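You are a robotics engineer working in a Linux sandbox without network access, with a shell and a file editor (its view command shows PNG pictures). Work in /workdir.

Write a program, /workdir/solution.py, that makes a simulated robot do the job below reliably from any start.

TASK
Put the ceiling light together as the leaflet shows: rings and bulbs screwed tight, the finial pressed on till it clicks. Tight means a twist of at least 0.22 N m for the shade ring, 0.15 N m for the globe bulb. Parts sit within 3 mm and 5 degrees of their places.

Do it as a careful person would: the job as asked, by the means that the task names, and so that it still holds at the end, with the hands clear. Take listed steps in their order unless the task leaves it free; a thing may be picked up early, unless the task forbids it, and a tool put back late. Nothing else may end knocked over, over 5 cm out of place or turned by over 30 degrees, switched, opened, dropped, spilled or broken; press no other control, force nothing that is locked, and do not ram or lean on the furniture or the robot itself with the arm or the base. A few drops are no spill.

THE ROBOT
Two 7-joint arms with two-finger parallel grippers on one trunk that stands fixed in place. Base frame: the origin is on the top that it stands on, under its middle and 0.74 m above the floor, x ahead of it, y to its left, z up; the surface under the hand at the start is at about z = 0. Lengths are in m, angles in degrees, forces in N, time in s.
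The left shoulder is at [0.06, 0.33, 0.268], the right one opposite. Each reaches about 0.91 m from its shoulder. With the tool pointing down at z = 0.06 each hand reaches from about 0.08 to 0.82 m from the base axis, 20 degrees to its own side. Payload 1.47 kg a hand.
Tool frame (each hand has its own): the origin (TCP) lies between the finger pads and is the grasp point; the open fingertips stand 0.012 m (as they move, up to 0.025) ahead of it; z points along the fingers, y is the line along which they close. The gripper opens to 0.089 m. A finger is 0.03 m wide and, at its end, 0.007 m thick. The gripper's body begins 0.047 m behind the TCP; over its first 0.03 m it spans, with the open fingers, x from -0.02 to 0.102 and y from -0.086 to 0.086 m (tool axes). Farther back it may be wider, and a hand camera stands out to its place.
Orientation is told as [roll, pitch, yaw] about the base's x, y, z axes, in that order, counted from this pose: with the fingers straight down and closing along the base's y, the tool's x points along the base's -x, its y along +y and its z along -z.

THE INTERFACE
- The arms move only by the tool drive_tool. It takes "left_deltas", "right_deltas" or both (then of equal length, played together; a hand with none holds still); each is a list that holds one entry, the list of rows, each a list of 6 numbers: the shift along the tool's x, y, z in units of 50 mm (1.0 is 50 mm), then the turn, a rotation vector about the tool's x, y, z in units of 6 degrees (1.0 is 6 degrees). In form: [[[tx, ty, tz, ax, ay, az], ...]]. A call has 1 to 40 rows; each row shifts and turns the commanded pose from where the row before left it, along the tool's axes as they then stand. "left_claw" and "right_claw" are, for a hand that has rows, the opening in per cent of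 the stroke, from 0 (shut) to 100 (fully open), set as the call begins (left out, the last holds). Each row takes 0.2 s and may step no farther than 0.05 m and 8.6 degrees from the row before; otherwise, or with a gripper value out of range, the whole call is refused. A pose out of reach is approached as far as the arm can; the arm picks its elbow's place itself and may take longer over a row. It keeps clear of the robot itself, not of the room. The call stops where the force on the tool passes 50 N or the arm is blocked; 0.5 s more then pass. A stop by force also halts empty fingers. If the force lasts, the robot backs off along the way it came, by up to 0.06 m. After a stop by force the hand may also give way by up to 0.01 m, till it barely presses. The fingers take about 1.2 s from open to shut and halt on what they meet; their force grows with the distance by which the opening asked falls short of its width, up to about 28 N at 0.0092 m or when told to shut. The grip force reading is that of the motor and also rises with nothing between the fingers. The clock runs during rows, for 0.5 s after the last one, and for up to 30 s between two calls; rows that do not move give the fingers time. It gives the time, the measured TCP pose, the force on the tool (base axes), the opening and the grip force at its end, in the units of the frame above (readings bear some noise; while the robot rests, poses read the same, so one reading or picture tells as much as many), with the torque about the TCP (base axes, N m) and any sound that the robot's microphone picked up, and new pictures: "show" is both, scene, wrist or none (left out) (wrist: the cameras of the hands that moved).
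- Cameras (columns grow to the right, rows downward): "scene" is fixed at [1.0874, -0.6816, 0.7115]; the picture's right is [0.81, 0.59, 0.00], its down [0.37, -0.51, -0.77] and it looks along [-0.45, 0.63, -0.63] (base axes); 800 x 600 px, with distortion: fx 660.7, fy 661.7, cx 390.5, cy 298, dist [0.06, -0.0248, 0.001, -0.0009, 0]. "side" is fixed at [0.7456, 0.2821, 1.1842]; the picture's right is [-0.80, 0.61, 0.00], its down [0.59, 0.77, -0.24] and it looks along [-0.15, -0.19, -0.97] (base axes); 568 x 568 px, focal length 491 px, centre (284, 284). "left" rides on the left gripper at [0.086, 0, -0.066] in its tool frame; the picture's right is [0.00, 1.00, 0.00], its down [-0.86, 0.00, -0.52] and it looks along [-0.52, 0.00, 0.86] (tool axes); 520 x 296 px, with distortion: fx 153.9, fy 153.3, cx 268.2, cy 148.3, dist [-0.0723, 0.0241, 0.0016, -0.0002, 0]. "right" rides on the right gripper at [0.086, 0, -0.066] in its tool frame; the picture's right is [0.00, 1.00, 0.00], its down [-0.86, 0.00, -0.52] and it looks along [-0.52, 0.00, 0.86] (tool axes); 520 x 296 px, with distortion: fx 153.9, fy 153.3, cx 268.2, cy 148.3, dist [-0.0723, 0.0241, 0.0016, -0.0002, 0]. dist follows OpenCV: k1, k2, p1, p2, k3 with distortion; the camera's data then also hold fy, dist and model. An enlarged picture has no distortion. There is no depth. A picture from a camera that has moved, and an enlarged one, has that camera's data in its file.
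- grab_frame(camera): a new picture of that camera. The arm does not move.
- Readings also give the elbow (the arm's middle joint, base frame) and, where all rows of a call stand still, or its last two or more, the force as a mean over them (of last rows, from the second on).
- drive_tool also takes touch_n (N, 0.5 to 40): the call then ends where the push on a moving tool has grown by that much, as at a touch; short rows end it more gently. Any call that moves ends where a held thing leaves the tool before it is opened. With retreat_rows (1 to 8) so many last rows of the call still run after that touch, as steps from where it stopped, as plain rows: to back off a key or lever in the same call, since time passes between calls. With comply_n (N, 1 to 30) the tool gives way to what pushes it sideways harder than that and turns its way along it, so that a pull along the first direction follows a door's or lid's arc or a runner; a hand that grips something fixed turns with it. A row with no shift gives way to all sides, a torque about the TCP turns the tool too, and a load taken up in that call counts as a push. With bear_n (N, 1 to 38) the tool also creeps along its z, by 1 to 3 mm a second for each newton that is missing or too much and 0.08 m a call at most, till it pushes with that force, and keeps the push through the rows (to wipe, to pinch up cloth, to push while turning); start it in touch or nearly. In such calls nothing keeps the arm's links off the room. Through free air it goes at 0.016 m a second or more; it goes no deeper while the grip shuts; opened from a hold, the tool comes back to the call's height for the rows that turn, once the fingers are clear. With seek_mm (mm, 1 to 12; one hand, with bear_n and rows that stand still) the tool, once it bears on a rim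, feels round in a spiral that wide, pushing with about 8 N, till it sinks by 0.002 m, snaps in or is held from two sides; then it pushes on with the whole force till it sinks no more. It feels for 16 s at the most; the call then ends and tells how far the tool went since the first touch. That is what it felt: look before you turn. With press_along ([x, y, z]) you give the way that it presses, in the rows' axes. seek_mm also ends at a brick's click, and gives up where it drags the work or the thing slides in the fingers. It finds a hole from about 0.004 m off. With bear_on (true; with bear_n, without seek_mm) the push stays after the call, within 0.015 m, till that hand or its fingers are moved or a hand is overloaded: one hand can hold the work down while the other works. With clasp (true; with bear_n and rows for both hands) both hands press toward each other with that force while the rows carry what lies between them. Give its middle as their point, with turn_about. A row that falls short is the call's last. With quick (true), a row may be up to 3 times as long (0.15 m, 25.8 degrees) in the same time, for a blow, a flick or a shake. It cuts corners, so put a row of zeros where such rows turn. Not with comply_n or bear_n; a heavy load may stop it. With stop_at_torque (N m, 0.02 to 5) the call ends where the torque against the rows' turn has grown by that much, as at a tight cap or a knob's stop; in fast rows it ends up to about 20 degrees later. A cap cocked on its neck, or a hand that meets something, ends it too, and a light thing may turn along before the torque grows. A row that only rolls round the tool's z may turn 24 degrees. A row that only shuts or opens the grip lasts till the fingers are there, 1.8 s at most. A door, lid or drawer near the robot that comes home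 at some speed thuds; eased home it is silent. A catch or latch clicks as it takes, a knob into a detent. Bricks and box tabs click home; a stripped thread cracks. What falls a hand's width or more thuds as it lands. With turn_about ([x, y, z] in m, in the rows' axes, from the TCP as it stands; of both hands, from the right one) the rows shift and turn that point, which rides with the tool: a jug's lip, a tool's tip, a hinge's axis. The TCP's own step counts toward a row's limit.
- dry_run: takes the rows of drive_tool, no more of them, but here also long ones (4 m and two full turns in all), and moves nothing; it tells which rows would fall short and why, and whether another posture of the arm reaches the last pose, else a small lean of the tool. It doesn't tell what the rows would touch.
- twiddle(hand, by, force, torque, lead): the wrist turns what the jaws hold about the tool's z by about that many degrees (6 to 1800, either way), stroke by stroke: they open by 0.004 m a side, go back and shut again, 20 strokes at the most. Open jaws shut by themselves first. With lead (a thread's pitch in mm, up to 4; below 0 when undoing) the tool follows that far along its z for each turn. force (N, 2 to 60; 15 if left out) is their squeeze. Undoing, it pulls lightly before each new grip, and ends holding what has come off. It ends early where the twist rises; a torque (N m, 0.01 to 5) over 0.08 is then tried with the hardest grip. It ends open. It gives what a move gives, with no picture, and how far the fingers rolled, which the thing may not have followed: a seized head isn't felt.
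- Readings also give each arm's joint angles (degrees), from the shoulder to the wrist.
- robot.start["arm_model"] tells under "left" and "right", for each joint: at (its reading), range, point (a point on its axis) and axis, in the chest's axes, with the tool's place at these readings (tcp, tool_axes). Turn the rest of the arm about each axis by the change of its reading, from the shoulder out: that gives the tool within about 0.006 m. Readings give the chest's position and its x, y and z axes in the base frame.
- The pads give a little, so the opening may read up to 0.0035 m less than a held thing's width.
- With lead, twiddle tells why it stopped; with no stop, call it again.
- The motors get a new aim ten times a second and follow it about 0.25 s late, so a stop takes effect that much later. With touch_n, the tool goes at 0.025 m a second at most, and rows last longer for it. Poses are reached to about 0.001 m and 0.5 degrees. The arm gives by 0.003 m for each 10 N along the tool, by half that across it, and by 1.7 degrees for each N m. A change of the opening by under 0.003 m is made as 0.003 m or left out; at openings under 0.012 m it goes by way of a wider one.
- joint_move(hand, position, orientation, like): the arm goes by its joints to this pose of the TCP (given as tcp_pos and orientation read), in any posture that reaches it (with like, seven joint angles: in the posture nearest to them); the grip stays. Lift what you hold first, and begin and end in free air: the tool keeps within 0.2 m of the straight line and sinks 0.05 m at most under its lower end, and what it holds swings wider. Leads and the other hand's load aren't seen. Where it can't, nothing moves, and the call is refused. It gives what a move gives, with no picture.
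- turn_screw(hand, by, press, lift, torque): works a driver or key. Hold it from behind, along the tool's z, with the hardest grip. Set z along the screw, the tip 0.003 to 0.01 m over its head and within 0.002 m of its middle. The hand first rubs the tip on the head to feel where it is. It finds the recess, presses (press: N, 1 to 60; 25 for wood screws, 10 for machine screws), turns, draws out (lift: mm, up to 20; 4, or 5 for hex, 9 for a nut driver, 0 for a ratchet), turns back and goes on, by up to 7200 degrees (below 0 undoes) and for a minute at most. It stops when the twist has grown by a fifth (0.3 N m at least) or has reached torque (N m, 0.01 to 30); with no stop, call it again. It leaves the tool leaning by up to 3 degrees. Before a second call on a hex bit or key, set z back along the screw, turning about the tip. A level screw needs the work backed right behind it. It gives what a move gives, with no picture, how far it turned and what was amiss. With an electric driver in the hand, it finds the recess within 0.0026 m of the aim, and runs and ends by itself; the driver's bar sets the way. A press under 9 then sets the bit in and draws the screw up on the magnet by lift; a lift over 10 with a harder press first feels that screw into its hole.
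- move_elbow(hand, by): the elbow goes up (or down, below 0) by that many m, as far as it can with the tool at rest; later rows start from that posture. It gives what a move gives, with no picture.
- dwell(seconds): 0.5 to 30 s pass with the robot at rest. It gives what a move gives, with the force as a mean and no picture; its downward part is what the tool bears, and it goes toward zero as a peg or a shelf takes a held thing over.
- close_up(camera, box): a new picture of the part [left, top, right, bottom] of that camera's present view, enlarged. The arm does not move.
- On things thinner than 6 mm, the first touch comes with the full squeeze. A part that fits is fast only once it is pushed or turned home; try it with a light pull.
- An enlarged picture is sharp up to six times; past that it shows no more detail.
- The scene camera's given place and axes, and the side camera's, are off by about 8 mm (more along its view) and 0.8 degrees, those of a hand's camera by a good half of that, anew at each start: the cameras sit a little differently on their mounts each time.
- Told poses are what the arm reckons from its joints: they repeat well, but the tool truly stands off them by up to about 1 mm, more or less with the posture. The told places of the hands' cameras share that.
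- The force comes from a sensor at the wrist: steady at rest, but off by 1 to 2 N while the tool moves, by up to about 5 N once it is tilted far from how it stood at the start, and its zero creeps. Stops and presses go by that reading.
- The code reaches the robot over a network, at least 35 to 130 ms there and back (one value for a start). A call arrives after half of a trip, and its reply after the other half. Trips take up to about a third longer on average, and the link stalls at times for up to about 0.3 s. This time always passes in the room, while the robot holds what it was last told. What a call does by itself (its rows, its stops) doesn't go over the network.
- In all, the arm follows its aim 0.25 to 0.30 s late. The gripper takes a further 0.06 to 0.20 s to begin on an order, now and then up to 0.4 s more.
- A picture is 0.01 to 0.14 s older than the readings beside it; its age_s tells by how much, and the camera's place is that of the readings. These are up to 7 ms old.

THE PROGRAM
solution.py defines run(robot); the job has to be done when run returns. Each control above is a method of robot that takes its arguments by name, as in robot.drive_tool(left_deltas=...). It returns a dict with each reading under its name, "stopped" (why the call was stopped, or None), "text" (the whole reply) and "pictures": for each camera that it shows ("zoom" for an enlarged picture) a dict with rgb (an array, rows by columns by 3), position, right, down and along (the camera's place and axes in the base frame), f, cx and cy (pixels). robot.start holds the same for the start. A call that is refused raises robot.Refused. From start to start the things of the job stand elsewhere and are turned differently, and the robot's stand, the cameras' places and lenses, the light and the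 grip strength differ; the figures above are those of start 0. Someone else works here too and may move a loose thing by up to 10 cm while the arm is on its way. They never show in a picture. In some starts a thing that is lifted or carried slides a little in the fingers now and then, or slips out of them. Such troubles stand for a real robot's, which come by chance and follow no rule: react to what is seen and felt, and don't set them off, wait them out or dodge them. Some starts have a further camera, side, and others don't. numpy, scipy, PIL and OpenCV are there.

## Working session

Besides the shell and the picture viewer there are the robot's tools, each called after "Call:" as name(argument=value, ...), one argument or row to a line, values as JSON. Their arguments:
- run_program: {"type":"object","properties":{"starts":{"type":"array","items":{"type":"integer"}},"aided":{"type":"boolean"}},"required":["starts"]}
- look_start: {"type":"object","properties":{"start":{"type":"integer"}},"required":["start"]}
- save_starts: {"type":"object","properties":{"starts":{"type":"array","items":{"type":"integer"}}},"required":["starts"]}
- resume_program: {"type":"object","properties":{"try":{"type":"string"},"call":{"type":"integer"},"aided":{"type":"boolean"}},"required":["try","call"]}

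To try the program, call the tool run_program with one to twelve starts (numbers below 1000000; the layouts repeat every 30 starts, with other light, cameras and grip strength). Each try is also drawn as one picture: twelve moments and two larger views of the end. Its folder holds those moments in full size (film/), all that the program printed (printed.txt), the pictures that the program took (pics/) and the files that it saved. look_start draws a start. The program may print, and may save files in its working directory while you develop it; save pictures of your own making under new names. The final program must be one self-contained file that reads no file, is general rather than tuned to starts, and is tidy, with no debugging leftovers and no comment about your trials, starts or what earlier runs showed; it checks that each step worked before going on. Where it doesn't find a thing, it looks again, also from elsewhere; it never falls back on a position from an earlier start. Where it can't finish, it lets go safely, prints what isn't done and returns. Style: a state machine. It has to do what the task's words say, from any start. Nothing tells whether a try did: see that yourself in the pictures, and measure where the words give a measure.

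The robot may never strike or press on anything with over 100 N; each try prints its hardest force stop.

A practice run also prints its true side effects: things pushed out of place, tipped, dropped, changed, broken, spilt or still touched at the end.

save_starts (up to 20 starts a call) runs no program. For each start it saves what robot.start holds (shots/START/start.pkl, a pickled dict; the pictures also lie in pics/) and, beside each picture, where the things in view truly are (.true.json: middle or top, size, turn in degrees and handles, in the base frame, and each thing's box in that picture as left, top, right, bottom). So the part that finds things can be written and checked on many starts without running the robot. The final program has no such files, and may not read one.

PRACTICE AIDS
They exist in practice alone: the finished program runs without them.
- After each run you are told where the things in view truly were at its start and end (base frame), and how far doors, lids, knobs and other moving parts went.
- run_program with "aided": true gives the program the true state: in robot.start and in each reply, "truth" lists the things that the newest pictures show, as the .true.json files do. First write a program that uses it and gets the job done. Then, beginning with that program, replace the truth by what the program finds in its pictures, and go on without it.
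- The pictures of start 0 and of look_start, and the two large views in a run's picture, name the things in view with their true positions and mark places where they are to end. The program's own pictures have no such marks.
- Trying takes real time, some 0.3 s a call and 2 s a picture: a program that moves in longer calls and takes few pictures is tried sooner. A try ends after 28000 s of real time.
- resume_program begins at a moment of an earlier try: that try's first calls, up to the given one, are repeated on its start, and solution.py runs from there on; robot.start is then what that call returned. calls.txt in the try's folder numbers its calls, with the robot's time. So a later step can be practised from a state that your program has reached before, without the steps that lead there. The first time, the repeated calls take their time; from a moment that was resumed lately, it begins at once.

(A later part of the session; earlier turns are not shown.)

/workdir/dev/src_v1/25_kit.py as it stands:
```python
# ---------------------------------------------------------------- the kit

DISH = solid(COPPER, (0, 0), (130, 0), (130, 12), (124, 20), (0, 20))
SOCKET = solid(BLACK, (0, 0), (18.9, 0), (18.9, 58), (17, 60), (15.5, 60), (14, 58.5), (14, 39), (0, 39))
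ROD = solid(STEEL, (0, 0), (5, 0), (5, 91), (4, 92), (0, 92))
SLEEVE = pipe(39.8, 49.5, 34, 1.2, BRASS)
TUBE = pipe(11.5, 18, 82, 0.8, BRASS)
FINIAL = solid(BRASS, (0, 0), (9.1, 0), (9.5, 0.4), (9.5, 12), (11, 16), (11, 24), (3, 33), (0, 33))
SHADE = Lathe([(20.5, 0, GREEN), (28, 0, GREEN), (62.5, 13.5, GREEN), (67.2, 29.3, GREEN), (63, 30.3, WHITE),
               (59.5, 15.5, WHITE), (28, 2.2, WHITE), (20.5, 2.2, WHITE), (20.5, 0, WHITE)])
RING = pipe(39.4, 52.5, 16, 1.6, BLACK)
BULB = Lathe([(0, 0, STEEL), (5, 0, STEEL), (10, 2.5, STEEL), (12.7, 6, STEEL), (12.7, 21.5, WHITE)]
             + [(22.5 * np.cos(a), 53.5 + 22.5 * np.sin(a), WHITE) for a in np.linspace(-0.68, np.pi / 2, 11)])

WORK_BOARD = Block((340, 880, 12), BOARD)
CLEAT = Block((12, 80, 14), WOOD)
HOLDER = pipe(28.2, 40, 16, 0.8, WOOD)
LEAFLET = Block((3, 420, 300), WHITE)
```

```bash
cd /workdir && wc -l src/*.py dev/*.py && cat dev/build.sh
```

```text
   112 src/10_geometry.py
   165 src/20_shapes.py
    52 src/25_kit.py
   265 src/30_vision.py
   199 src/35_world.py
    89 src/40_kinematics.py
   131 src/50_rig.py
   183 src/60_planner.py
   388 src/70_job.py
    79 dev/base.py
    24 dev/e1.py
    35 dev/e2.py
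    37 dev/e3.py
    27 dev/e4.py
    37 dev/e5.py
    37 dev/e6.py
    44 dev/e7.py
    32 dev/e8.py
    19 dev/e9.py
   106 dev/fake.py
    23 dev/g1.py
    41 dev/g2.py
    24 dev/g3.py
    24 dev/g4.py
    33 dev/g5.py
    11 dev/g6.py
     9 dev/kin.py
    49 dev/lib.py
    15 dev/mont.py
    51 dev/p1.py
    16 dev/p2.py
    33 dev/p3.py
    20 dev/p4.py
    20 dev/p5.py
    11 dev/p6.py
    35 dev/p7.py
    23 dev/plan_view.py
    13 dev/t2.py
     9 dev/t3.py
    69 dev/trace.py
    14 dev/truths.py
    17 dev/vis.py
  2621 total
cd /workdir; cat src/*.py > solution.py; [ "$1" = final ] || cat dev/trace.py $1 >> solution.py; python3 -m py_compile solution.py; wc -l solution.py
```

```bash
cd /workdir && cat src/10_geometry.py src/20_shapes.py src/25_kit.py
```

```text
import collections
import enum
import functools
import itertools

import cv2
import numpy as np
from scipy.linalg import block_diag
from scipy.ndimage import gaussian_filter1d
from scipy.spatial.transform import Rotation

MM = 0.001
UP = np.array([0.0, 0.0, 1.0])


class Setback(Exception):
    """A step did not go as it should."""


# ---------------------------------------------------------------- geometry

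def unit(v):
    v = np.asarray(v, float)
    return v / (np.linalg.norm(v, axis=-1, keepdims=True) + 1e-12)


def norm(v):
    return float(np.linalg.norm(v))


def turn(rotvec):
    return cv2.Rodrigues(np.asarray(rotvec, float))[0]


def spin(axis, degrees):
    return turn(unit(axis) * np.radians(degrees))


def rotvec_of(matrix):
    return Rotation.from_matrix(matrix).as_rotvec()


def angle_between(a, b):
    return float(np.degrees(np.arccos(np.clip(unit(a) @ unit(b), -1, 1))))


def aligning(a, b):
    """The smallest rotation that takes direction a to direction b."""
    axis = np.cross(unit(a), unit(b))
    if norm(axis) < 1e-9:
        axis = np.cross(a, [0.6, 0.8, 0.0])
    return spin(axis, angle_between(a, b))


def heading(degrees, rise=0.0):
    a, b = np.radians([degrees, rise])
    return np.array([np.cos(a) * np.cos(b), np.sin(a) * np.cos(b), np.sin(b)])


def bearing_of(direction):
    return float(np.degrees(np.arctan2(direction[1], direction[0])))


def circle(radius, step):
    """Angles of points that lie about one step apart on a circle."""
    count = max(8, int(2 * np.pi * radius / step))
    return np.arange(count) * (2 * np.pi / count)


def cylindrical(radius, angles, height):
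    return np.stack(np.broadcast_arrays(radius * np.cos(angles), radius * np.sin(angles), height), -1)


class Pose:
    """A rigid frame: position p and axes R (as columns)."""

    def __init__(self, p=(0, 0, 0), R=np.eye(3)):
        self.p, self.R = np.array(p, float), np.array(R, float)

    def __mul__(self, other):
        return Pose(self.p + self.R @ other.p, self.R @ other.R)

    def inverse(self):
        return Pose(-self.R.T @ self.p, self.R.T)

    def outward(self, points):
        return np.asarray(points, float) @ self.R.T + self.p

    def inward(self, points):
        return (np.asarray(points, float) - self.p) @ self.R

    def shifted(self, by):
        return Pose(self.p + by, self.R)

    def at_height(self, z):
        return Pose([self.p[0], self.p[1], z], self.R)

    def turned(self, rotation, about):
        return Pose(about + rotation @ (self.p - about), rotation @ self.R)

    def toward(self, other, share):
        swing = rotvec_of(self.R.T @ other.R)
        return Pose(self.p + share * (other.p - self.p), self.R @ turn(share * swing))

    def degrees_to(self, other):
        return float(np.degrees(norm(rotvec_of(self.R.T @ other.R))))

    @property
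    def axis(self):
        return self.R[:, 2]


# ---------------------------------------------------------------- shapes

TABLE, BOARD, BLACK, BRASS, WHITE, STEEL, GREEN, COPPER, WOOD, ROBOT = range(10)


class Lathe:
    """A shape of revolution: rows of radius (mm), height (mm) and the material up to the next row.

    The outline runs outward along the foot, up the outside and back inward."""

    def __init__(self, outline):
        rows = np.array(outline, float)
        self.r, self.h = rows[:, 0] * MM, rows[:, 1] * MM
        self.material = rows[:-1, 2].astype(int)
        self.dr, self.dh = np.diff(self.r), np.diff(self.h)
        self.radius, self.height = self.r.max(), self.h.max()
        self.reach = np.hypot(self.r, self.h - self.height / 2).max()

    def contour(self, eye, step):
        """Points and tangents of the edges that an eye may see."""
        off_axis, bearing = np.hypot(eye[0], eye[1]) + 1e-9, np.arctan2(eye[1], eye[0])
        level = self.dh * self.r[:-1] + self.dr * (eye[2] - self.h[:-1])
        points, tangents = [], []
        for k, (r, h, dr, dh) in enumerate(zip(self.r, self.h, self.dr, self.dh)):
            if r > 0:
                a = circle(r, step)
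                before, after = (self.dh[j] * off_axis * np.cos(a) > level[j] for j in (k - 1, k))
                a = bearing + a[(before != after) | (after & (self.material[k] != self.material[k - 1]))]
                points.append(cylindrical(r, a, h))
                tangents.append(cylindrical(1.0, a + np.pi / 2, 0.0))
            if abs(level[k]) < abs(dh) * off_axis:
                count = int(np.hypot(dr, dh) / step + 0.5)
                share = (np.arange(count) + 0.5) / max(count, 1)
                for a in bearing + np.array([-1, 1]) * np.arccos(level[k] / (dh * off_axis)):
                    points.append(cylindrical(r + share * dr, a, h + share * dh))
                    tangents.append(unit(cylindrical(dr, np.full(count, a), dh)))
        return np.concatenate(points), np.concatenate(tangents)

    def cast(self, eye, rays):
        """Distance to the first surface along each ray, and its material."""
        r, h, dr = self.r[:-1], self.h[:-1], self.dr
        dh = np.where(self.dh == 0, 1e-5, self.dh)
        x, y, z = rays[:, :1], rays[:, 1:2], rays[:, 2:]
        k = dh * r + dr * (eye[2] - h)
        a = dh ** 2 * (x * x + y * y) - (dr * z) ** 2
        b = dh ** 2 * (x * eye[0] + y * eye[1]) - k * dr * z
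        c = dh ** 2 * (eye[0] ** 2 + eye[1] ** 2) - k * k
        with np.errstate(all="ignore"):
            root = np.sqrt(b * b - a * c)
            t = np.stack([(-b - root) / a, (-b + root) / a])
            share = (eye[2] + t * z - h) / dh
            t = np.where((share >= 0) & (share <= 1) & (t > 0), t, np.inf).min(0)
        return t.min(1), self.material[t.argmin(1)]

    @functools.cache
    def skin(self, step):
        """Points all over the surface, with their normals and materials."""
        points, normals, materials = [], [], []
        for r, h, dr, dh, material in zip(self.r, self.h, self.dr, self.dh, self.material):
            count = int(np.hypot(dr, dh) / step + 0.8)
            for share in np.arange(count) / max(count, 1):
                a = circle(r + share * dr, step)
                points.append(cylindrical(r + share * dr, a, h + share * dh))
                normals.append(unit(cylindrical(dh, a, -dr)))
                materials.append(np.full(len(a), material))
        return np.concatenate(points), np.concatenate(normals), np.concatenate(materials)


class Block:
    """A box of one material; its size is in mm."""

    def __init__(self, size, material):
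        self.half, self.material = np.array(size, float) * MM / 2, material
        self.height, self.reach = 2 * self.half[2], norm(self.half)

    def _ticks(self, axis, step):
        return np.linspace(-1, 1, int(2 * self.half[axis] / step) + 2)

    def contour(self, eye, step):
        eye = eye - self.half * UP
        points, tangents = [], []
        for axis, first, second in itertools.product(range(3), (-1, 1), (-1, 1)):
            corner, way = np.roll([0, first, second], axis), np.eye(3)[axis]
            if (corner * eye > self.half).sum() == 1:
                ticks = self._ticks(axis, step)[1:-1, None]
                points.append((corner + ticks * way + UP) * self.half)
                tangents.append(np.ones_like(ticks) * way)
        return np.concatenate(points), np.concatenate(tangents)

    def cast(self, eye, rays):
        eye = eye - self.half * UP
        with np.errstate(all="ignore"):
            t = np.stack([(-self.half - eye) / rays, (self.half - eye) / rays])
        enter, leave = t.min(0).max(1), t.max(0).min(1)
        return np.where((enter < leave) & (enter > 0), enter, np.inf), self.material

    @functools.cache
    def skin(self, step):
        points, normals = [], []
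        for axis, side in itertools.product(range(3), (-1, 1)):
            face = np.array(list(itertools.product(
                *([side] if k == axis else self._ticks(k, step) for k in range(3)))))
            points.append((face + UP) * self.half)
            normals.append(np.tile(side * np.eye(3)[axis], (len(face), 1)))
        points = np.concatenate(points)
        return points, np.concatenate(normals), np.full(len(points), self.material)


class Body:
    """A shape at a pose; the pose's origin is the middle of its foot."""

    def __init__(self, shape, pose):
        self.shape, self.pose = shape, pose
        self.middle = self.point(shape.height / 2)

    def point(self, height):
        return self.pose.p + height * self.pose.axis

    @property
    def tilt(self):
        return angle_between(self.pose.axis, UP)

    def skin(self, step):
        return self.pose.outward(self.shape.skin(step)[0])

    def within(self, frame):
        """This body, whose pose is told in that frame, in the frame's outer coordinates."""
        return Body(self.shape, frame * self.pose)

    def nudged(self, shift, swing):
        return Body(self.shape, self.pose.turned(turn(swing), self.middle).shifted(shift))

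    def cast(self, eye, rays):
        """Which rays pass near, and for those the distance to the surface and its material."""
        way = self.middle - eye
        near = np.flatnonzero(way @ way - np.maximum(rays @ way, 0) ** 2 < self.shape.reach ** 2)
        if not len(near):
            return near, np.empty(0), TABLE
        return (near, *self.shape.cast(self.pose.inward(eye), rays[near] @ self.pose.R))


def first_hits(eye, rays, bodies):
    """For each ray the distance to the nearest surface, its material and its body's index."""
    distance = np.full(len(rays), np.inf)
    material, owner = np.full(len(rays), TABLE), np.full(len(rays), -1)
    for index, body in enumerate(bodies):
        near, far, kind = body.cast(eye, rays)
        if len(near):
            front = far < distance[near]
            hit = near[front]
            distance[hit], material[hit], owner[hit] = far[front], np.broadcast_to(kind, far.shape)[front], index
    return distance, material, owner


def solid(material, *outline):
    return [(r, h, material) for r, h in outline]


def pipe(bore, outside, height, bevel, material):
    inner, outer = bore / 2, outside / 2
    return solid(material, (inner + bevel, 0), (outer - 0.4, 0), (outer, 0.4), (outer, height - 0.4),
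                 (outer - 0.4, height), (inner + bevel, height), (inner, height - bevel), (inner, bevel),
                 (inner + bevel, 0))


# ---------------------------------------------------------------- the kit

DISH = Body(Lathe(solid(COPPER, (0, 0), (130, 0), (130, 12), (124, 20), (0, 20))), Pose())
SOCKET = Lathe(solid(BLACK, (0, 0), (18.9, 0), (18.9, 58), (17, 60), (15.5, 60), (14, 58.5), (14, 39), (0, 39)))
SOCKETS = [Body(SOCKET, Pose(0.094 * heading(angle) + 0.02 * UP)) for angle in (60, 180, 300)]
ROD = Body(Lathe(solid(STEEL, (0, 0), (5, 0), (5, 91), (4, 92), (0, 92))), Pose(0.02 * UP))

WORK_BOARD = Body(Block((340, 880, 12), BOARD), Pose([0.005, 0, -0.012]))
CLEATS = [Body(Block((12, 80, 14), WOOD), Pose(0.138 * heading(angle), spin(UP, angle))) for angle in range(0, 360, 90)]
HOLDERS = [Body(Lathe(pipe(28.2, 40, 16, 0.8, WOOD)), Pose([x, 0.205, 0])) for x in (-0.085, 0.015, 0.115)]
LEAFLET = Body(Block((6, 420, 300), WHITE), Pose(0.002 * UP, spin([0, 1, 0], -30)))


class Kind(Lathe):
    """A sort of part. Lengths are given in mm.

    posts: the sockets or the rod that take one each. home: the height of its foot over the post's
    foot when fitted. waist: the height and the width at which it is gripped. lying: its tilt when
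    it lies on its side. thread: the pitch, the length that is screwed, and the twist (N m) to apply."""

    def __init__(self, name, outline, posts, home, waist, lying=None, two_ended=False, thread=(0, 0, 0)):
        super().__init__(outline)
        self.name, self.posts, self.home, self.lying, self.two_ended = name, posts, home * MM, lying, two_ended
        self.waist, self.width = np.array(waist) * MM
        self.pitch, self.thread, self.twist = np.array(thread) * [MM, MM, 1]

    def at_home(self, post):
        return Body(self, post.pose.shifted(self.home * UP))

    def postures(self):
        """The ways in which it can rest over the origin, the upright one first."""
        bearings = range(0, 180 if self.two_ended else 360, 30) if self.lying else []
        axes = [UP] + [heading(bearing, 90 - self.lying) for bearing in bearings]
        bodies = [Body(self, Pose(R=aligning(UP, axis))) for axis in axes]
        return [body.within(Pose(-np.append(body.middle[:2], body.skin(0.003)[:, 2].min()))) for body in bodies]


SLEEVE = Kind("socket sleeve", pipe(39.8, 49.5, 34, 1.2, BRASS), SOCKETS, 0, (22, 49), lying=90, two_ended=True)
TUBE = Kind("stem tube", pipe(11.5, 18, 82, 0.8, BRASS), [ROD], 0, (62, 17.5), lying=90, two_ended=True)
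FINIAL = Kind("finial", solid(BRASS, (0, 0), (9.1, 0), (9.5, 0.4), (9.5, 12), (11, 16), (11, 24), (3, 33), (0, 33)),
              [ROD], 82, (20, 21.5), lying=93)
SHADE = Kind("enamel shade", solid(GREEN, (20.5, 0), (28, 0), (62.5, 13.5), (67.2, 29.3))
             + solid(WHITE, (63, 30.3), (59.5, 15.5), (28, 2.2), (20.5, 2.2), (20.5, 0)), SOCKETS, 34, (30, 4.5))
RING = Kind("shade ring", pipe(39.4, 52.5, 16, 1.6, BLACK), SOCKETS, 37, (16, 52.5), two_ended=True,
            thread=(3.0, 9, 0.31))
BULB = Kind("globe bulb", solid(STEEL, (0, 0), (6, 0), (12.6, 5)) + solid(WHITE, (13, 24.3), *(
    (22.5 * np.cos(a), 53.5 + 22.5 * np.sin(a)) for a in np.linspace(-0.68, np.pi / 2, 11))),
    SOCKETS, 39, (53.5, 44.8), lying=78, thread=(3.6, 7, 0.21))
LEAFLET_ORDER = (SLEEVE, TUBE, FINIAL, SHADE, RING, BULB)
```

```bash
cd /workdir && cat src/30_vision.py src/35_world.py
```

```text
# ---------------------------------------------------------------- pictures

# For each material under white light: log brightness, log red/blue and log green/red, then their spreads.
TONES, TONE_SPREADS = np.split(np.array([
    [4.85, 0.42, -0.09, 0.22, 0.07, 0.03],  # TABLE
    [4.42, 0.33, -0.07, 0.25, 0.07, 0.03],  # BOARD
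    [3.46, 0.03, -0.02, 0.45, 0.14, 0.07],  # BLACK
    [4.00, 1.35, -0.33, 0.60, 0.28, 0.09],  # BRASS
    [5.20, 0.07, 0.01, 0.22, 0.13, 0.06],  # WHITE
    [4.40, 0.08, -0.03, 0.38, 0.10, 0.05],  # STEEL
    [3.80, -0.15, 0.52, 0.40, 0.20, 0.18],  # GREEN
    [4.30, 0.80, -0.34, 0.28, 0.09, 0.04],  # COPPER
    [4.42, 0.59, -0.18, 0.30, 0.10, 0.05],  # WOOD
    [3.60, 0.05, -0.02, 0.40, 0.10, 0.05],  # ROBOT
], np.float32), 2, axis=1)
EDGE_SCALE = np.array([0.75, 0.2, 0.12])


def tone_of(rgb):
    red, green, blue = np.moveaxis(rgb + np.float32(6), -1, 0)
    return np.log(np.stack([(red + green + blue) / 3, red / blue, green / red], -1))


def colour_of(tone):
    shares = np.exp(np.stack([0 * tone[..., 0], tone[..., 2], -tone[..., 1]], -1))
    return np.exp(tone[..., :1]) * shares / shares.mean(-1, keepdims=True) - 6


def camera_pose(picture):
    axes = np.array([picture["right"], picture["down"], picture["along"]]).T
    return Pose(picture["position"], Rotation.from_matrix(axes).as_matrix())


class Camera:
    """A camera's lens, with what has been learnt about its mount and its colour cast."""

    def __init__(self, name, picture):
        self.name = name
        self.size = np.array(picture["rgb"].shape[1::-1])
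        self.matrix = np.array([[picture["f"], 0, picture["cx"]],
                                [0, picture.get("fy", picture["f"]), picture["cy"]], [0, 0, 1]], float)
        self.distortion = np.array(picture.get("dist", np.zeros(5)), float)
        self.mount_error = Pose()
        self.mount_spread = np.array([4, 4, 7, 9, 9, 9]) * (1.5e-3 if name == "scene" else 1e-3)
        self.gain = np.ones(3, np.float32)


class View:
    """One picture without distortion; blinds are the robot's own bodies as they stood in it."""

    def __init__(self, camera, picture, blinds):
        self.camera, self.told = camera, camera_pose(picture)
        self.raw = np.ascontiguousarray(picture["rgb"], np.uint8)
        self.f, self.centre = float(picture["f"]), np.array([picture["cx"], picture["cy"]], float) - 0.5
        self.size = np.array(self.raw.shape[1::-1])
        self.slack = 0.002
        self.blinds = [body for body in blinds if self.may_show(body)]

    @property
    def pose(self):
        return self.told * self.camera.mount_error

    def project(self, points):
        local = self.pose.inward(points)
        return self.f * local[..., :2] / np.maximum(local[..., 2:], 1e-3) + self.centre

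    def rays(self, pixels):
        flat = (np.asarray(pixels, float) - self.centre) / self.f
        return unit(np.concatenate([flat, np.ones_like(flat[..., :1])], -1)) @ self.pose.R.T

    def holds(self, pixels, margin=0):
        return ((pixels >= margin) & (pixels <= self.size - 1 - margin)).all(-1)

    def scale_at(self, point):
        """Pixels per metre."""
        return self.f / max(self.pose.inward(point)[2], 0.02)

    def may_show(self, body):
        x, y, z = self.pose.inward(body.middle)
        slopes = np.concatenate([self.centre, self.size - self.centre]) / self.f
        return bool(((np.array([-x, -y, x, y]) - slopes * z) / np.hypot(1, slopes) < body.shape.reach).all())

    def colours(self, pixels):
        grid = np.asarray(pixels, np.float32).reshape(len(pixels), -1, 2)
        found = cv2.remap(self.raw, grid, None, cv2.INTER_LINEAR, borderMode=cv2.BORDER_REPLICATE)
        return found.reshape(pixels.shape[:-1] + (3,)) * self.camera.gain

    def grid(self, stride):
        return np.stack(np.meshgrid(*(np.arange(0, n, stride) for n in self.size)), -1).astype(float)

    def expected(self, pixels, bodies):
        """What each pixel should show: the distance, the material and the body's index."""
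        hits = first_hits(self.pose.p, self.rays(pixels.reshape(-1, 2)), list(bodies) + self.blinds)
        return [found.reshape(pixels.shape[:-1]) for found in hits]


class Edges:
    """The colour edges of one body in one view, sought within reach (m) of where they should be."""

    def __init__(self, view, body, others, reach):
        self.view, self.scale = view, view.scale_at(body.middle)
        local, tangent = body.shape.contour(body.pose.inward(view.pose.p),
                                            max(2.5 / self.scale, body.shape.reach / 25))
        pixels = view.project(body.pose.outward(local))
        run = unit(view.project(body.pose.outward(local + 1e-4 * tangent)) - pixels)
        normal = run[:, ::-1] * [1, -1]
        sides = np.array([-1.0, 1.0, -3.0, 3.0])[:, None, None]
        _, material, owner = view.expected(pixels + sides * normal, [body] + others)
        contrast = (TONES[material[1]] - TONES[material[0]]) / EDGE_SCALE
        keep = (view.holds(pixels, 3) & (owner[:2] == 0).any(0) & (material != ROBOT).all(0)
                & (np.linalg.norm(contrast, axis=1) > 0.6))
        self.local, self.normal = local[keep], normal[keep]
        self.found, self.strength = pixels[keep], np.zeros(keep.sum())
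        if keep.any():
            self._search(run[keep], contrast[keep], int(np.clip(reach * self.scale, 3, 70)))

    def _search(self, run, contrast, reach, blur=1.3):
        offsets = np.arange(-reach - 5, reach + 6)
        grid = (self.found[:, None, None] + offsets[:, None, None] * self.normal[:, None, None]
                + np.array([-1.5, -0.5, 0.5, 1.5])[:, None] * run[:, None, None])
        colour = self.view.colours(grid).mean(2)
        share = np.einsum("nkc,nc->nk", tone_of(colour) / EDGE_SCALE, contrast / (contrast ** 2).sum(1)[:, None])
        rise = gaussian_filter1d(share, blur, axis=1, order=1, mode="nearest") * blur * 3.2
        peaks = (rise >= np.roll(rise, 1, 1)) & (rise > np.roll(rise, -1, 1)) & (abs(offsets) <= reach)
        merit = peaks * np.minimum(rise, 0.9) * (1 - 0.45 * abs(offsets) / reach)
        best, rows = np.clip(merit.argmax(1), 5, len(offsets) - 6), np.arange(len(colour))
        self.strength = (peaks * rise)[rows, best]
        window = colour[rows[:, None], best[:, None] + np.arange(-5, 6)]
        jump = window[:, 7:9].mean(1) - window[:, 2:4].mean(1)
        jump -= 0.6 * jump.mean(1, keepdims=True)
        slope = gaussian_filter1d(np.einsum("nkc,nc->nk", window, jump), 0.9, axis=1, order=1, mode="nearest")
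        top = 3 + slope[:, 3:8].argmax(1)
        left, middle, right = (slope[rows, top + k] for k in (-1, 0, 1))
        fine = np.clip(0.5 * (right - left) / np.maximum(2 * middle - left - right, 1e-6), -0.5, 0.5)
        self.found = self.found + (offsets[best] + top - 5 + fine)[:, None] * self.normal

    def misses(self, pose):
        """With the body at this pose, how many pixels each edge lies from the edge that was found."""
        return ((self.view.project(pose.outward(self.local)) - self.found) * self.normal).sum(1)


Fit = collections.namedtuple("Fit", "numbers bodies shifts support edges")


def fit_edges(build, spread, views, others, reaches):
    """Adjust the numbers that build() turns into bodies till their edges match the views.

    spread tells how far each number may be from zero, reaches (mm) how far each round looks for
    the edges. Each view may shift by its slack. The support is the share of the edges in sight
    that were found in place."""
    count = len(spread)
    scale = np.concatenate([spread, np.repeat([view.slack for view in views], 3)])
    x = np.zeros(len(scale))
    around = [[body for body in others if view.may_show(body)] for view in views]

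    def unpack(scaled):
        numbers, shifts = np.split(scaled * scale, [count])
        return numbers, build(numbers), shifts.reshape(-1, 3)

    def misses(scaled):
        _, built, shifts = unpack(scaled)
        return np.concatenate([e.misses(built[k].pose.shifted(shifts[v])) for v, k, e in edges])

    for reach in np.array(reaches) * MM:
        (_, bodies, offsets), edges = unpack(x), []
        for v, view in enumerate(views):
            seen = [body.within(Pose(offsets[v])) for body in bodies]
            edges += [(v, k, Edges(view, body, seen[:k] + seen[k + 1:] + around[v], reach))
                      for k, body in enumerate(seen) if view.may_show(body)]
        trust = np.clip(np.concatenate([[]] + [e.strength for _, _, e in edges]) * 2.5 - 0.5, 0, 1)
        if (trust > 0.2).sum() < 10:
            return Fit(*unpack(x), 0.0, len(trust))
        weight = np.concatenate([np.full(len(e.local), 60 / max(len(e.local), 60)) for _, _, e in edges])
        wide = np.concatenate([np.full(len(e.local), reach * e.scale) for _, _, e in edges])
        in_view = np.eye(len(views))[np.concatenate([np.full(len(e.local), v) for v, _, e in edges])]
        start = misses(x)
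        ways = block_diag(np.eye(count), np.tile(np.eye(3), len(views)))
        slopes = np.stack([(misses(x + 1e-3 * way) - start) / 1e-3 for way in ways], 1)
        per_view = in_view[:, :, None] * slopes[:, None, count:]
        jacobian = np.hstack([slopes[:, :count], per_view.reshape(len(start), -1)])
        change = np.zeros(len(x))
        for tolerance in (1.0, 0.5, 0.35, 0.25, 0.18, 0.12, 0.12):
            miss = (start + jacobian @ change) / np.maximum(tolerance * wide, 1.0)
            weighted = jacobian.T * (0.5 * weight * trust / (1 + miss ** 2) ** 2)
            change = -np.linalg.solve(weighted @ jacobian + np.eye(len(x)), weighted @ start + x)
        x = x + change
        in_place = (abs(misses(x)) < np.maximum(1.3, 0.4 * wide)) & (trust > 0.2)
    return Fit(*unpack(x), float(weight @ in_place / (weight.sum() + 5)), len(in_place))


def refine(body, views, others, reaches=(8, 4, 2, 1), shift=0.006, swing=0.25):
    """The body moved to where the views show it, and that fit."""
    fit = fit_edges(lambda x: [body.nudged(x[:3], body.pose.R[:, :2] @ x[3:])],
                    [*np.broadcast_to(shift, 3), swing, swing],
                    [view for view in views if view.may_show(body)], others, reaches)
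    return fit.bodies[0], fit


class Clues:
    """Where a view shows each material, leaving out what the known bodies account for."""

    STRIDE = 3

    def __init__(self, view, known):
        self.view = view
        tone = tone_of(cv2.GaussianBlur(view.raw, (3, 3), 0.7) * view.camera.gain)
        odds = np.stack([(1 + (((tone - middle) / spread) ** 2).sum(-1) / 9) ** -6 / spread.prod()
                         for middle, spread in zip(TONES[:ROBOT], TONE_SPREADS)])
        self.likeness = odds / odds.sum(0)
        self.depth, self.known, _ = view.expected(view.grid(self.STRIDE), [b for b in known if view.may_show(b)])

    def lookup(self, points, materials):
        """Whether each point can be judged in this view, and how much it looks like its material."""
        pixels = self.view.project(points)
        x, y = np.moveaxis(np.clip(pixels + 0.5, 0, self.view.size - 1).astype(int), -1, 0)
        cell = y // self.STRIDE, x // self.STRIDE
        in_front = self.depth[cell] > np.linalg.norm(points - self.view.pose.p, axis=-1) - 0.012
        telling = self.view.holds(pixels) & in_front & (self.known[cell] != materials) & (self.known[cell] != ROBOT)
        return telling, self.likeness[materials, y, x]


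def evidence(body, shifts, clues, samples=24, halo=0.7):
    """For each shift of the body, how much the views speak for it: its colours on it, and not around it."""
    points, normals, materials = body.shape.skin(body.shape.reach / 10)
    points, normals = body.pose.outward(points), normals @ body.pose.R.T
    chosen = np.flatnonzero(normals[:, 2] > -0.3)
    chosen = chosen[(np.arange(1, samples + 1) * 0.618 % 1 * len(chosen)).astype(int)]
    around = body.middle + cylindrical(1.4 * body.shape.reach, circle(1, 1), 0.0)
    total = np.zeros(len(shifts))
    for clue in clues:
        middles = body.middle + shifts
        seen = np.flatnonzero(clue.view.holds(clue.view.project(middles), -clue.view.f * body.shape.reach / 0.3))
        facing = np.maximum(unit(clue.view.pose.p - middles[seen]) @ normals[chosen].T, 0)
        telling, likeness = clue.lookup(shifts[seen, None] + points[chosen], materials[chosen])
        spill = np.multiply(*clue.lookup(shifts[seen, None] + around, np.bincount(materials[chosen]).argmax()))
        gain = likeness - 0.3 - halo * spill.mean(1, keepdims=True)
        total[seen] += (facing * telling * gain).mean(1) / 0.35
    return total


def ground_grid(low, high, step):
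    return np.stack(np.meshgrid(*(np.arange(a, b, step) for a, b in zip(low, high)), 0.0), -1).reshape(-1, 3)


def laid_on(places, bodies):
    """The places, raised onto whatever lies uppermost there."""
    eye = places.mean(0) + 30 * UP
    rays = unit(places - eye)
    return places + np.outer(np.maximum(eye[2] + first_hits(eye, rays, bodies)[0] * rays[:, 2], 0), UP)


def likely_spots(postures, places, clues):
    """Yields, best first, spots where the colours suit a body: each as its postures there, best first."""
    reach = postures[0].shape.reach
    rough = np.max([evidence(body, places, clues, 8) for body in postures[:2]], axis=0)
    places = places[np.argsort(-rough)[:2000]]
    scores = np.max([evidence(body, places, clues) for body in postures[::2]], axis=0)
    while scores.max() > 0.15:
        best = places[scores.argmax()]
        near = best + reach * ground_grid((-0.8, -0.8), (0.85, 0.85), 0.1)
        fine = np.stack([evidence(body, near, clues, 120, halo=0) for body in postures])
        yield [postures[k].within(Pose(near[fine[k].argmax()])) for k in np.argsort(-fine.max(1))]
        scores[np.linalg.norm((places - best)[:, :2], axis=1) < reach] = -1


# ---------------------------------------------------------------- what is known of the bench

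WORK_AREA = np.array([[0.2, -0.68], [0.8, 0.68]])
SHARED_AREA = np.array([[0.35, -0.3], [0.7, 0.3]])


def balance_colours(views, on_board):
    """Set each camera's colour cast by the pixels that on_board(view, pixels) picks."""
    for camera in {view.camera for view in views}:
        colours = np.concatenate([view.colours(view.grid(8))[on_board(view, view.grid(8))]
                                  for view in views if view.camera is camera])
        if len(colours) > 50:
            camera.gain = camera.gain * np.float32(colour_of(TONES[BOARD]) / np.median(colours, axis=0))


def overlap(body, other):
    """The share of a body that lies within another, round one of its own material."""
    if not (isinstance(other.shape, Lathe) and np.isin(body.shape.material, other.shape.material).all()):
        return 0.0
    x, y, z = other.pose.inward(body.skin(0.005)).T
    return np.mean((np.hypot(x, y) < other.shape.radius + MM) & (z > -MM) & (z < other.shape.height + MM))


class World:
    """The lamp's frame, the things that stay put, the loose parts and the parts fitted so far."""

    def __init__(self):
        self.frame = self.board = Pose()
        self.fixtures, self.leaflet, self.loose = [], [], []
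        self.fitted = {}

    def lamp(self, frame):
        """The canopy and the parts that sit on it without play."""
        screwed = [body for body in self.fitted.values() if body.shape.pitch]
        return [body.within(frame) for body in [DISH, ROD] + SOCKETS + screwed]

    def surroundings(self):
        slipped_on = [body.within(self.frame) for body in self.fitted.values() if not body.shape.pitch]
        return self.fixtures + self.leaflet + self.loose + slipped_on

    def bodies(self, without=None):
        return [body for body in self.lamp(self.frame) + self.surroundings() if body is not without]

    def open_posts(self, kind):
        return [post for post in kind.posts if (kind, post) not in self.fitted]

    def loose_parts(self, kind):
        return [body for body in self.loose if body.shape is kind]

    def missing(self, kind):
        return len(self.open_posts(kind)) - len(self.loose_parts(kind))

    def headroom(self, points, margin=0.0):
        """How far the lowest of these points stands over the table or the board, widened by margin."""
        on_board = (abs(self.board.inward(points)[:, :2]) < WORK_BOARD.shape.half[:2] + margin).all(1)
        return float((points[:, 2] - on_board * WORK_BOARD.shape.height).min())

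    def _set_lamp(self, frame):
        self.frame = frame
        self.fixtures = [body.within(frame) for body in [WORK_BOARD] + CLEATS + HOLDERS]
        self.board = self.fixtures[0].pose

    def spot_lamp(self, views):
        """Find the canopy roughly by its colours. Tells whether it shows."""
        def central(view, pixels):
            rays = view.rays(pixels)
            ground = view.pose.p + rays * view.pose.p[2] / np.maximum(-rays[..., 2:], 1e-3)
            return (abs(ground[..., :2] - SHARED_AREA.mean(0)) < [0.15, 0.4]).all(-1)

        balance_colours(views, central)
        clues = [Clues(view, []) for view in views]
        places = ground_grid(*SHARED_AREA, 0.012) + WORK_BOARD.shape.height * UP
        copper = evidence(DISH, places, clues, 40)
        kept, turns = np.argsort(-copper)[:60], [Pose(R=spin(UP, angle)) for angle in range(-60, 60, 6)]
        black = np.array([np.mean([evidence(socket.within(turned), places[kept], clues) for socket in SOCKETS], 0)
                          for turned in turns])
        k, place = np.unravel_index((black + copper[kept]).argmax(), black.shape)
        self._set_lamp(turns[k].shifted(places[kept[place]]))
        return black[k, place] + copper[kept[place]] > 0.3

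    def calibrate(self, views):
        """Measure the canopy's place, and with it how the cameras sit and tint. Tells whether that worked."""
        cameras = list(dict.fromkeys(view.camera for view in views))

        def build(x):
            for camera, error in zip(cameras, x[3:].reshape(-1, 6)):
                camera.mount_error = Pose(error[:3], turn(error[3:]))
            return self.lamp(self.frame * Pose([x[0], x[1], 0], spin(UP, x[2])))

        balance_colours(views, lambda view, pixels: view.expected(pixels, self.bodies())[1] == BOARD)
        spread = np.concatenate([[0.012, 0.012, 5]] + [camera.mount_spread for camera in cameras])
        fit = fit_edges(build, spread, views, self.fixtures, (25, 15, 10, 6, 4, 2, 1, 1))
        self._set_lamp(fit.bodies[0].pose)
        return fit.support > 0.6

    def find_leaflet(self, views):
        others = self.lamp(self.frame) + self.fixtures
        clues = [Clues(view, others) for view in views]
        places = ground_grid((0.15, -0.3), (0.45, 0.3), 0.012)
        guesses = [LEAFLET.within(Pose(R=spin(UP, angle))) for angle in range(-30, 31, 5)]
        scores = np.array([evidence(guess, places, clues, 200, halo=0) for guess in guesses])
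        k, place = np.unravel_index(scores.argmax(), scores.shape)
        fit = fit_edges(lambda x: [guesses[k].within(Pose(places[place] + [x[0], x[1], 0], spin(UP, x[2])))],
                        [0.02, 0.02, 6], views, others, (40, 30, 20, 12, 6, 4))
        if fit.support > 0.4:
            self.leaflet = fit.bodies

    def register(self, views, others=()):
        """Measure the lamp as the first view sees it, and shift the other views to agree. Gives the support."""
        start = self.frame.at_height(WORK_BOARD.shape.height)
        for view in views:
            view.slack = 1e-5 if view.camera is views[0].camera else 0.002
        fit = fit_edges(lambda x: self.lamp(start * Pose(x[:3], spin(UP, x[3]))), [0.002, 0.002, 0.0003, 2],
                        views, self.surroundings() + list(others), (6, 3, 1.5, 1))
        if fit.support > 0.4:
            self.frame = fit.bodies[0].pose
            for view, shift in zip(views, fit.shifts):
                view.told, view.slack = view.told.shifted(-shift), view.slack / 8
        return fit.support

    def measure(self, body, views, reaches=(8, 4, 2, 1)):
        """A loose part as the views show it, resting on the bench if it is near it, and that fit."""
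        others = self.bodies(without=body)
        found, fit = refine(body, views, others, reaches, shift=(0.006, 0.006, 0.002))
        gap = self.headroom(found.skin(0.003))
        if abs(gap) < 0.005 and fit.support > 0.2:
            found, fit = refine(found.within(Pose(-gap * UP)), views, others, (3, 1.5, 1), shift=(0.004, 0.004, 1e-5))
        if found.shape.two_ended and found.tilt > 120:
            found = found.nudged(0.0, np.pi * found.pose.R[:, 0])
        return found, fit

    def _best_of(self, guesses, views):
        """Of several guesses at one part, the one that fits best, measured."""
        rough = sorted((refine(guess, views, self.bodies(), (6, 3, 1.5), swing=0.08) for guess in guesses),
                       key=lambda found: -found[1].support)
        return max((self.measure(body, views, (5, 3, 1.5)) for body, _ in rough[:2]),
                   key=lambda found: found[1].support + 0.08 * (found[0].tilt < 10 and found[0].shape.two_ended))

    def discover(self, kind, views):
        """Look all over these views for parts of a kind that aren't accounted for."""
        if not self.missing(kind):
            return
        clues = [Clues(view, self.bodies()) for view in views]
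        level = [body for body in self.bodies() if body.shape in (WORK_BOARD.shape, DISH.shape, SHADE)]
        places = laid_on(ground_grid(*WORK_AREA, max(0.005, kind.radius / 6)), level)
        for body in self.loose:
            if body.shape is not SHADE:
                places = places[np.linalg.norm((places - body.middle)[:, :2], axis=1) > body.shape.radius + 0.005]
        on_posts = [[kind.at_home(post).within(self.frame.shifted(kind.thread / 2 * UP))]
                    for post in self.open_posts(kind)]
        spots = itertools.islice(likely_spots(kind.postures, places, clues), self.missing(kind) + 6)
        doubtful = []
        for guesses in itertools.chain(spots, on_posts):
            if any(norm(guesses[0].middle - body.middle) < kind.radius for body in self.loose_parts(kind)):
                continue
            body, fit = self._best_of(guesses[:4] + [guess for guess in guesses[4:] if guess.tilt < 1], views)
            if fit.support > 0.55:
                self._admit(body)
            elif fit.support > 0.4:
                doubtful.append((fit.support, body))
            if not self.missing(kind):
                break
        for _, body in sorted(doubtful, key=lambda entry: -entry[0]):
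            self._admit(body)

    def _admit(self, body):
        if self.missing(body.shape) and max(overlap(body, other) for other in self.bodies()) < 0.3:
            self.loose.append(body)

    def follow(self, part, views):
        """Measure a loose part anew. Gives it as it lies now, or None if it has left its place."""
        self.loose.remove(part)
        found = [self.measure(part, views)]
        if part.shape is FINIAL or found[0][1].support < 0.6:
            ground = Pose(np.append(part.middle[:2], part.skin(0.003)[:, 2].min()))
            found.append(self._best_of([posture.within(ground) for posture in part.shape.postures], views))
        body, fit = max(found, key=lambda entry: entry[1].support + 0.03 * (entry is found[0]))
        if fit.support < 0.35:
            return None
        self.loose.append(body)
        return body

    def review(self, parts, views):
        """Drop those of these loose parts that the views show to be gone, and seek them again."""
        for part in parts:
            found, fit = self.measure(part, views)
            if fit.edges > 60 and (fit.support < 0.25 or fit.support > 0.5 and norm(found.middle - part.middle) > 0.008):
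                self.loose.remove(part)
                self.discover(part.shape, views)

    def post_under(self, part):
        """The post that a loose part has been set onto, if any."""
        for post in self.open_posts(part.shape):
            x, y, z = (self.frame * post.pose).inward(part.pose.p)
            if np.hypot(x, y) < 0.007 and part.shape.home - 0.005 < z < post.shape.height - 0.005 and part.tilt < 30:
                return post
        return None
```

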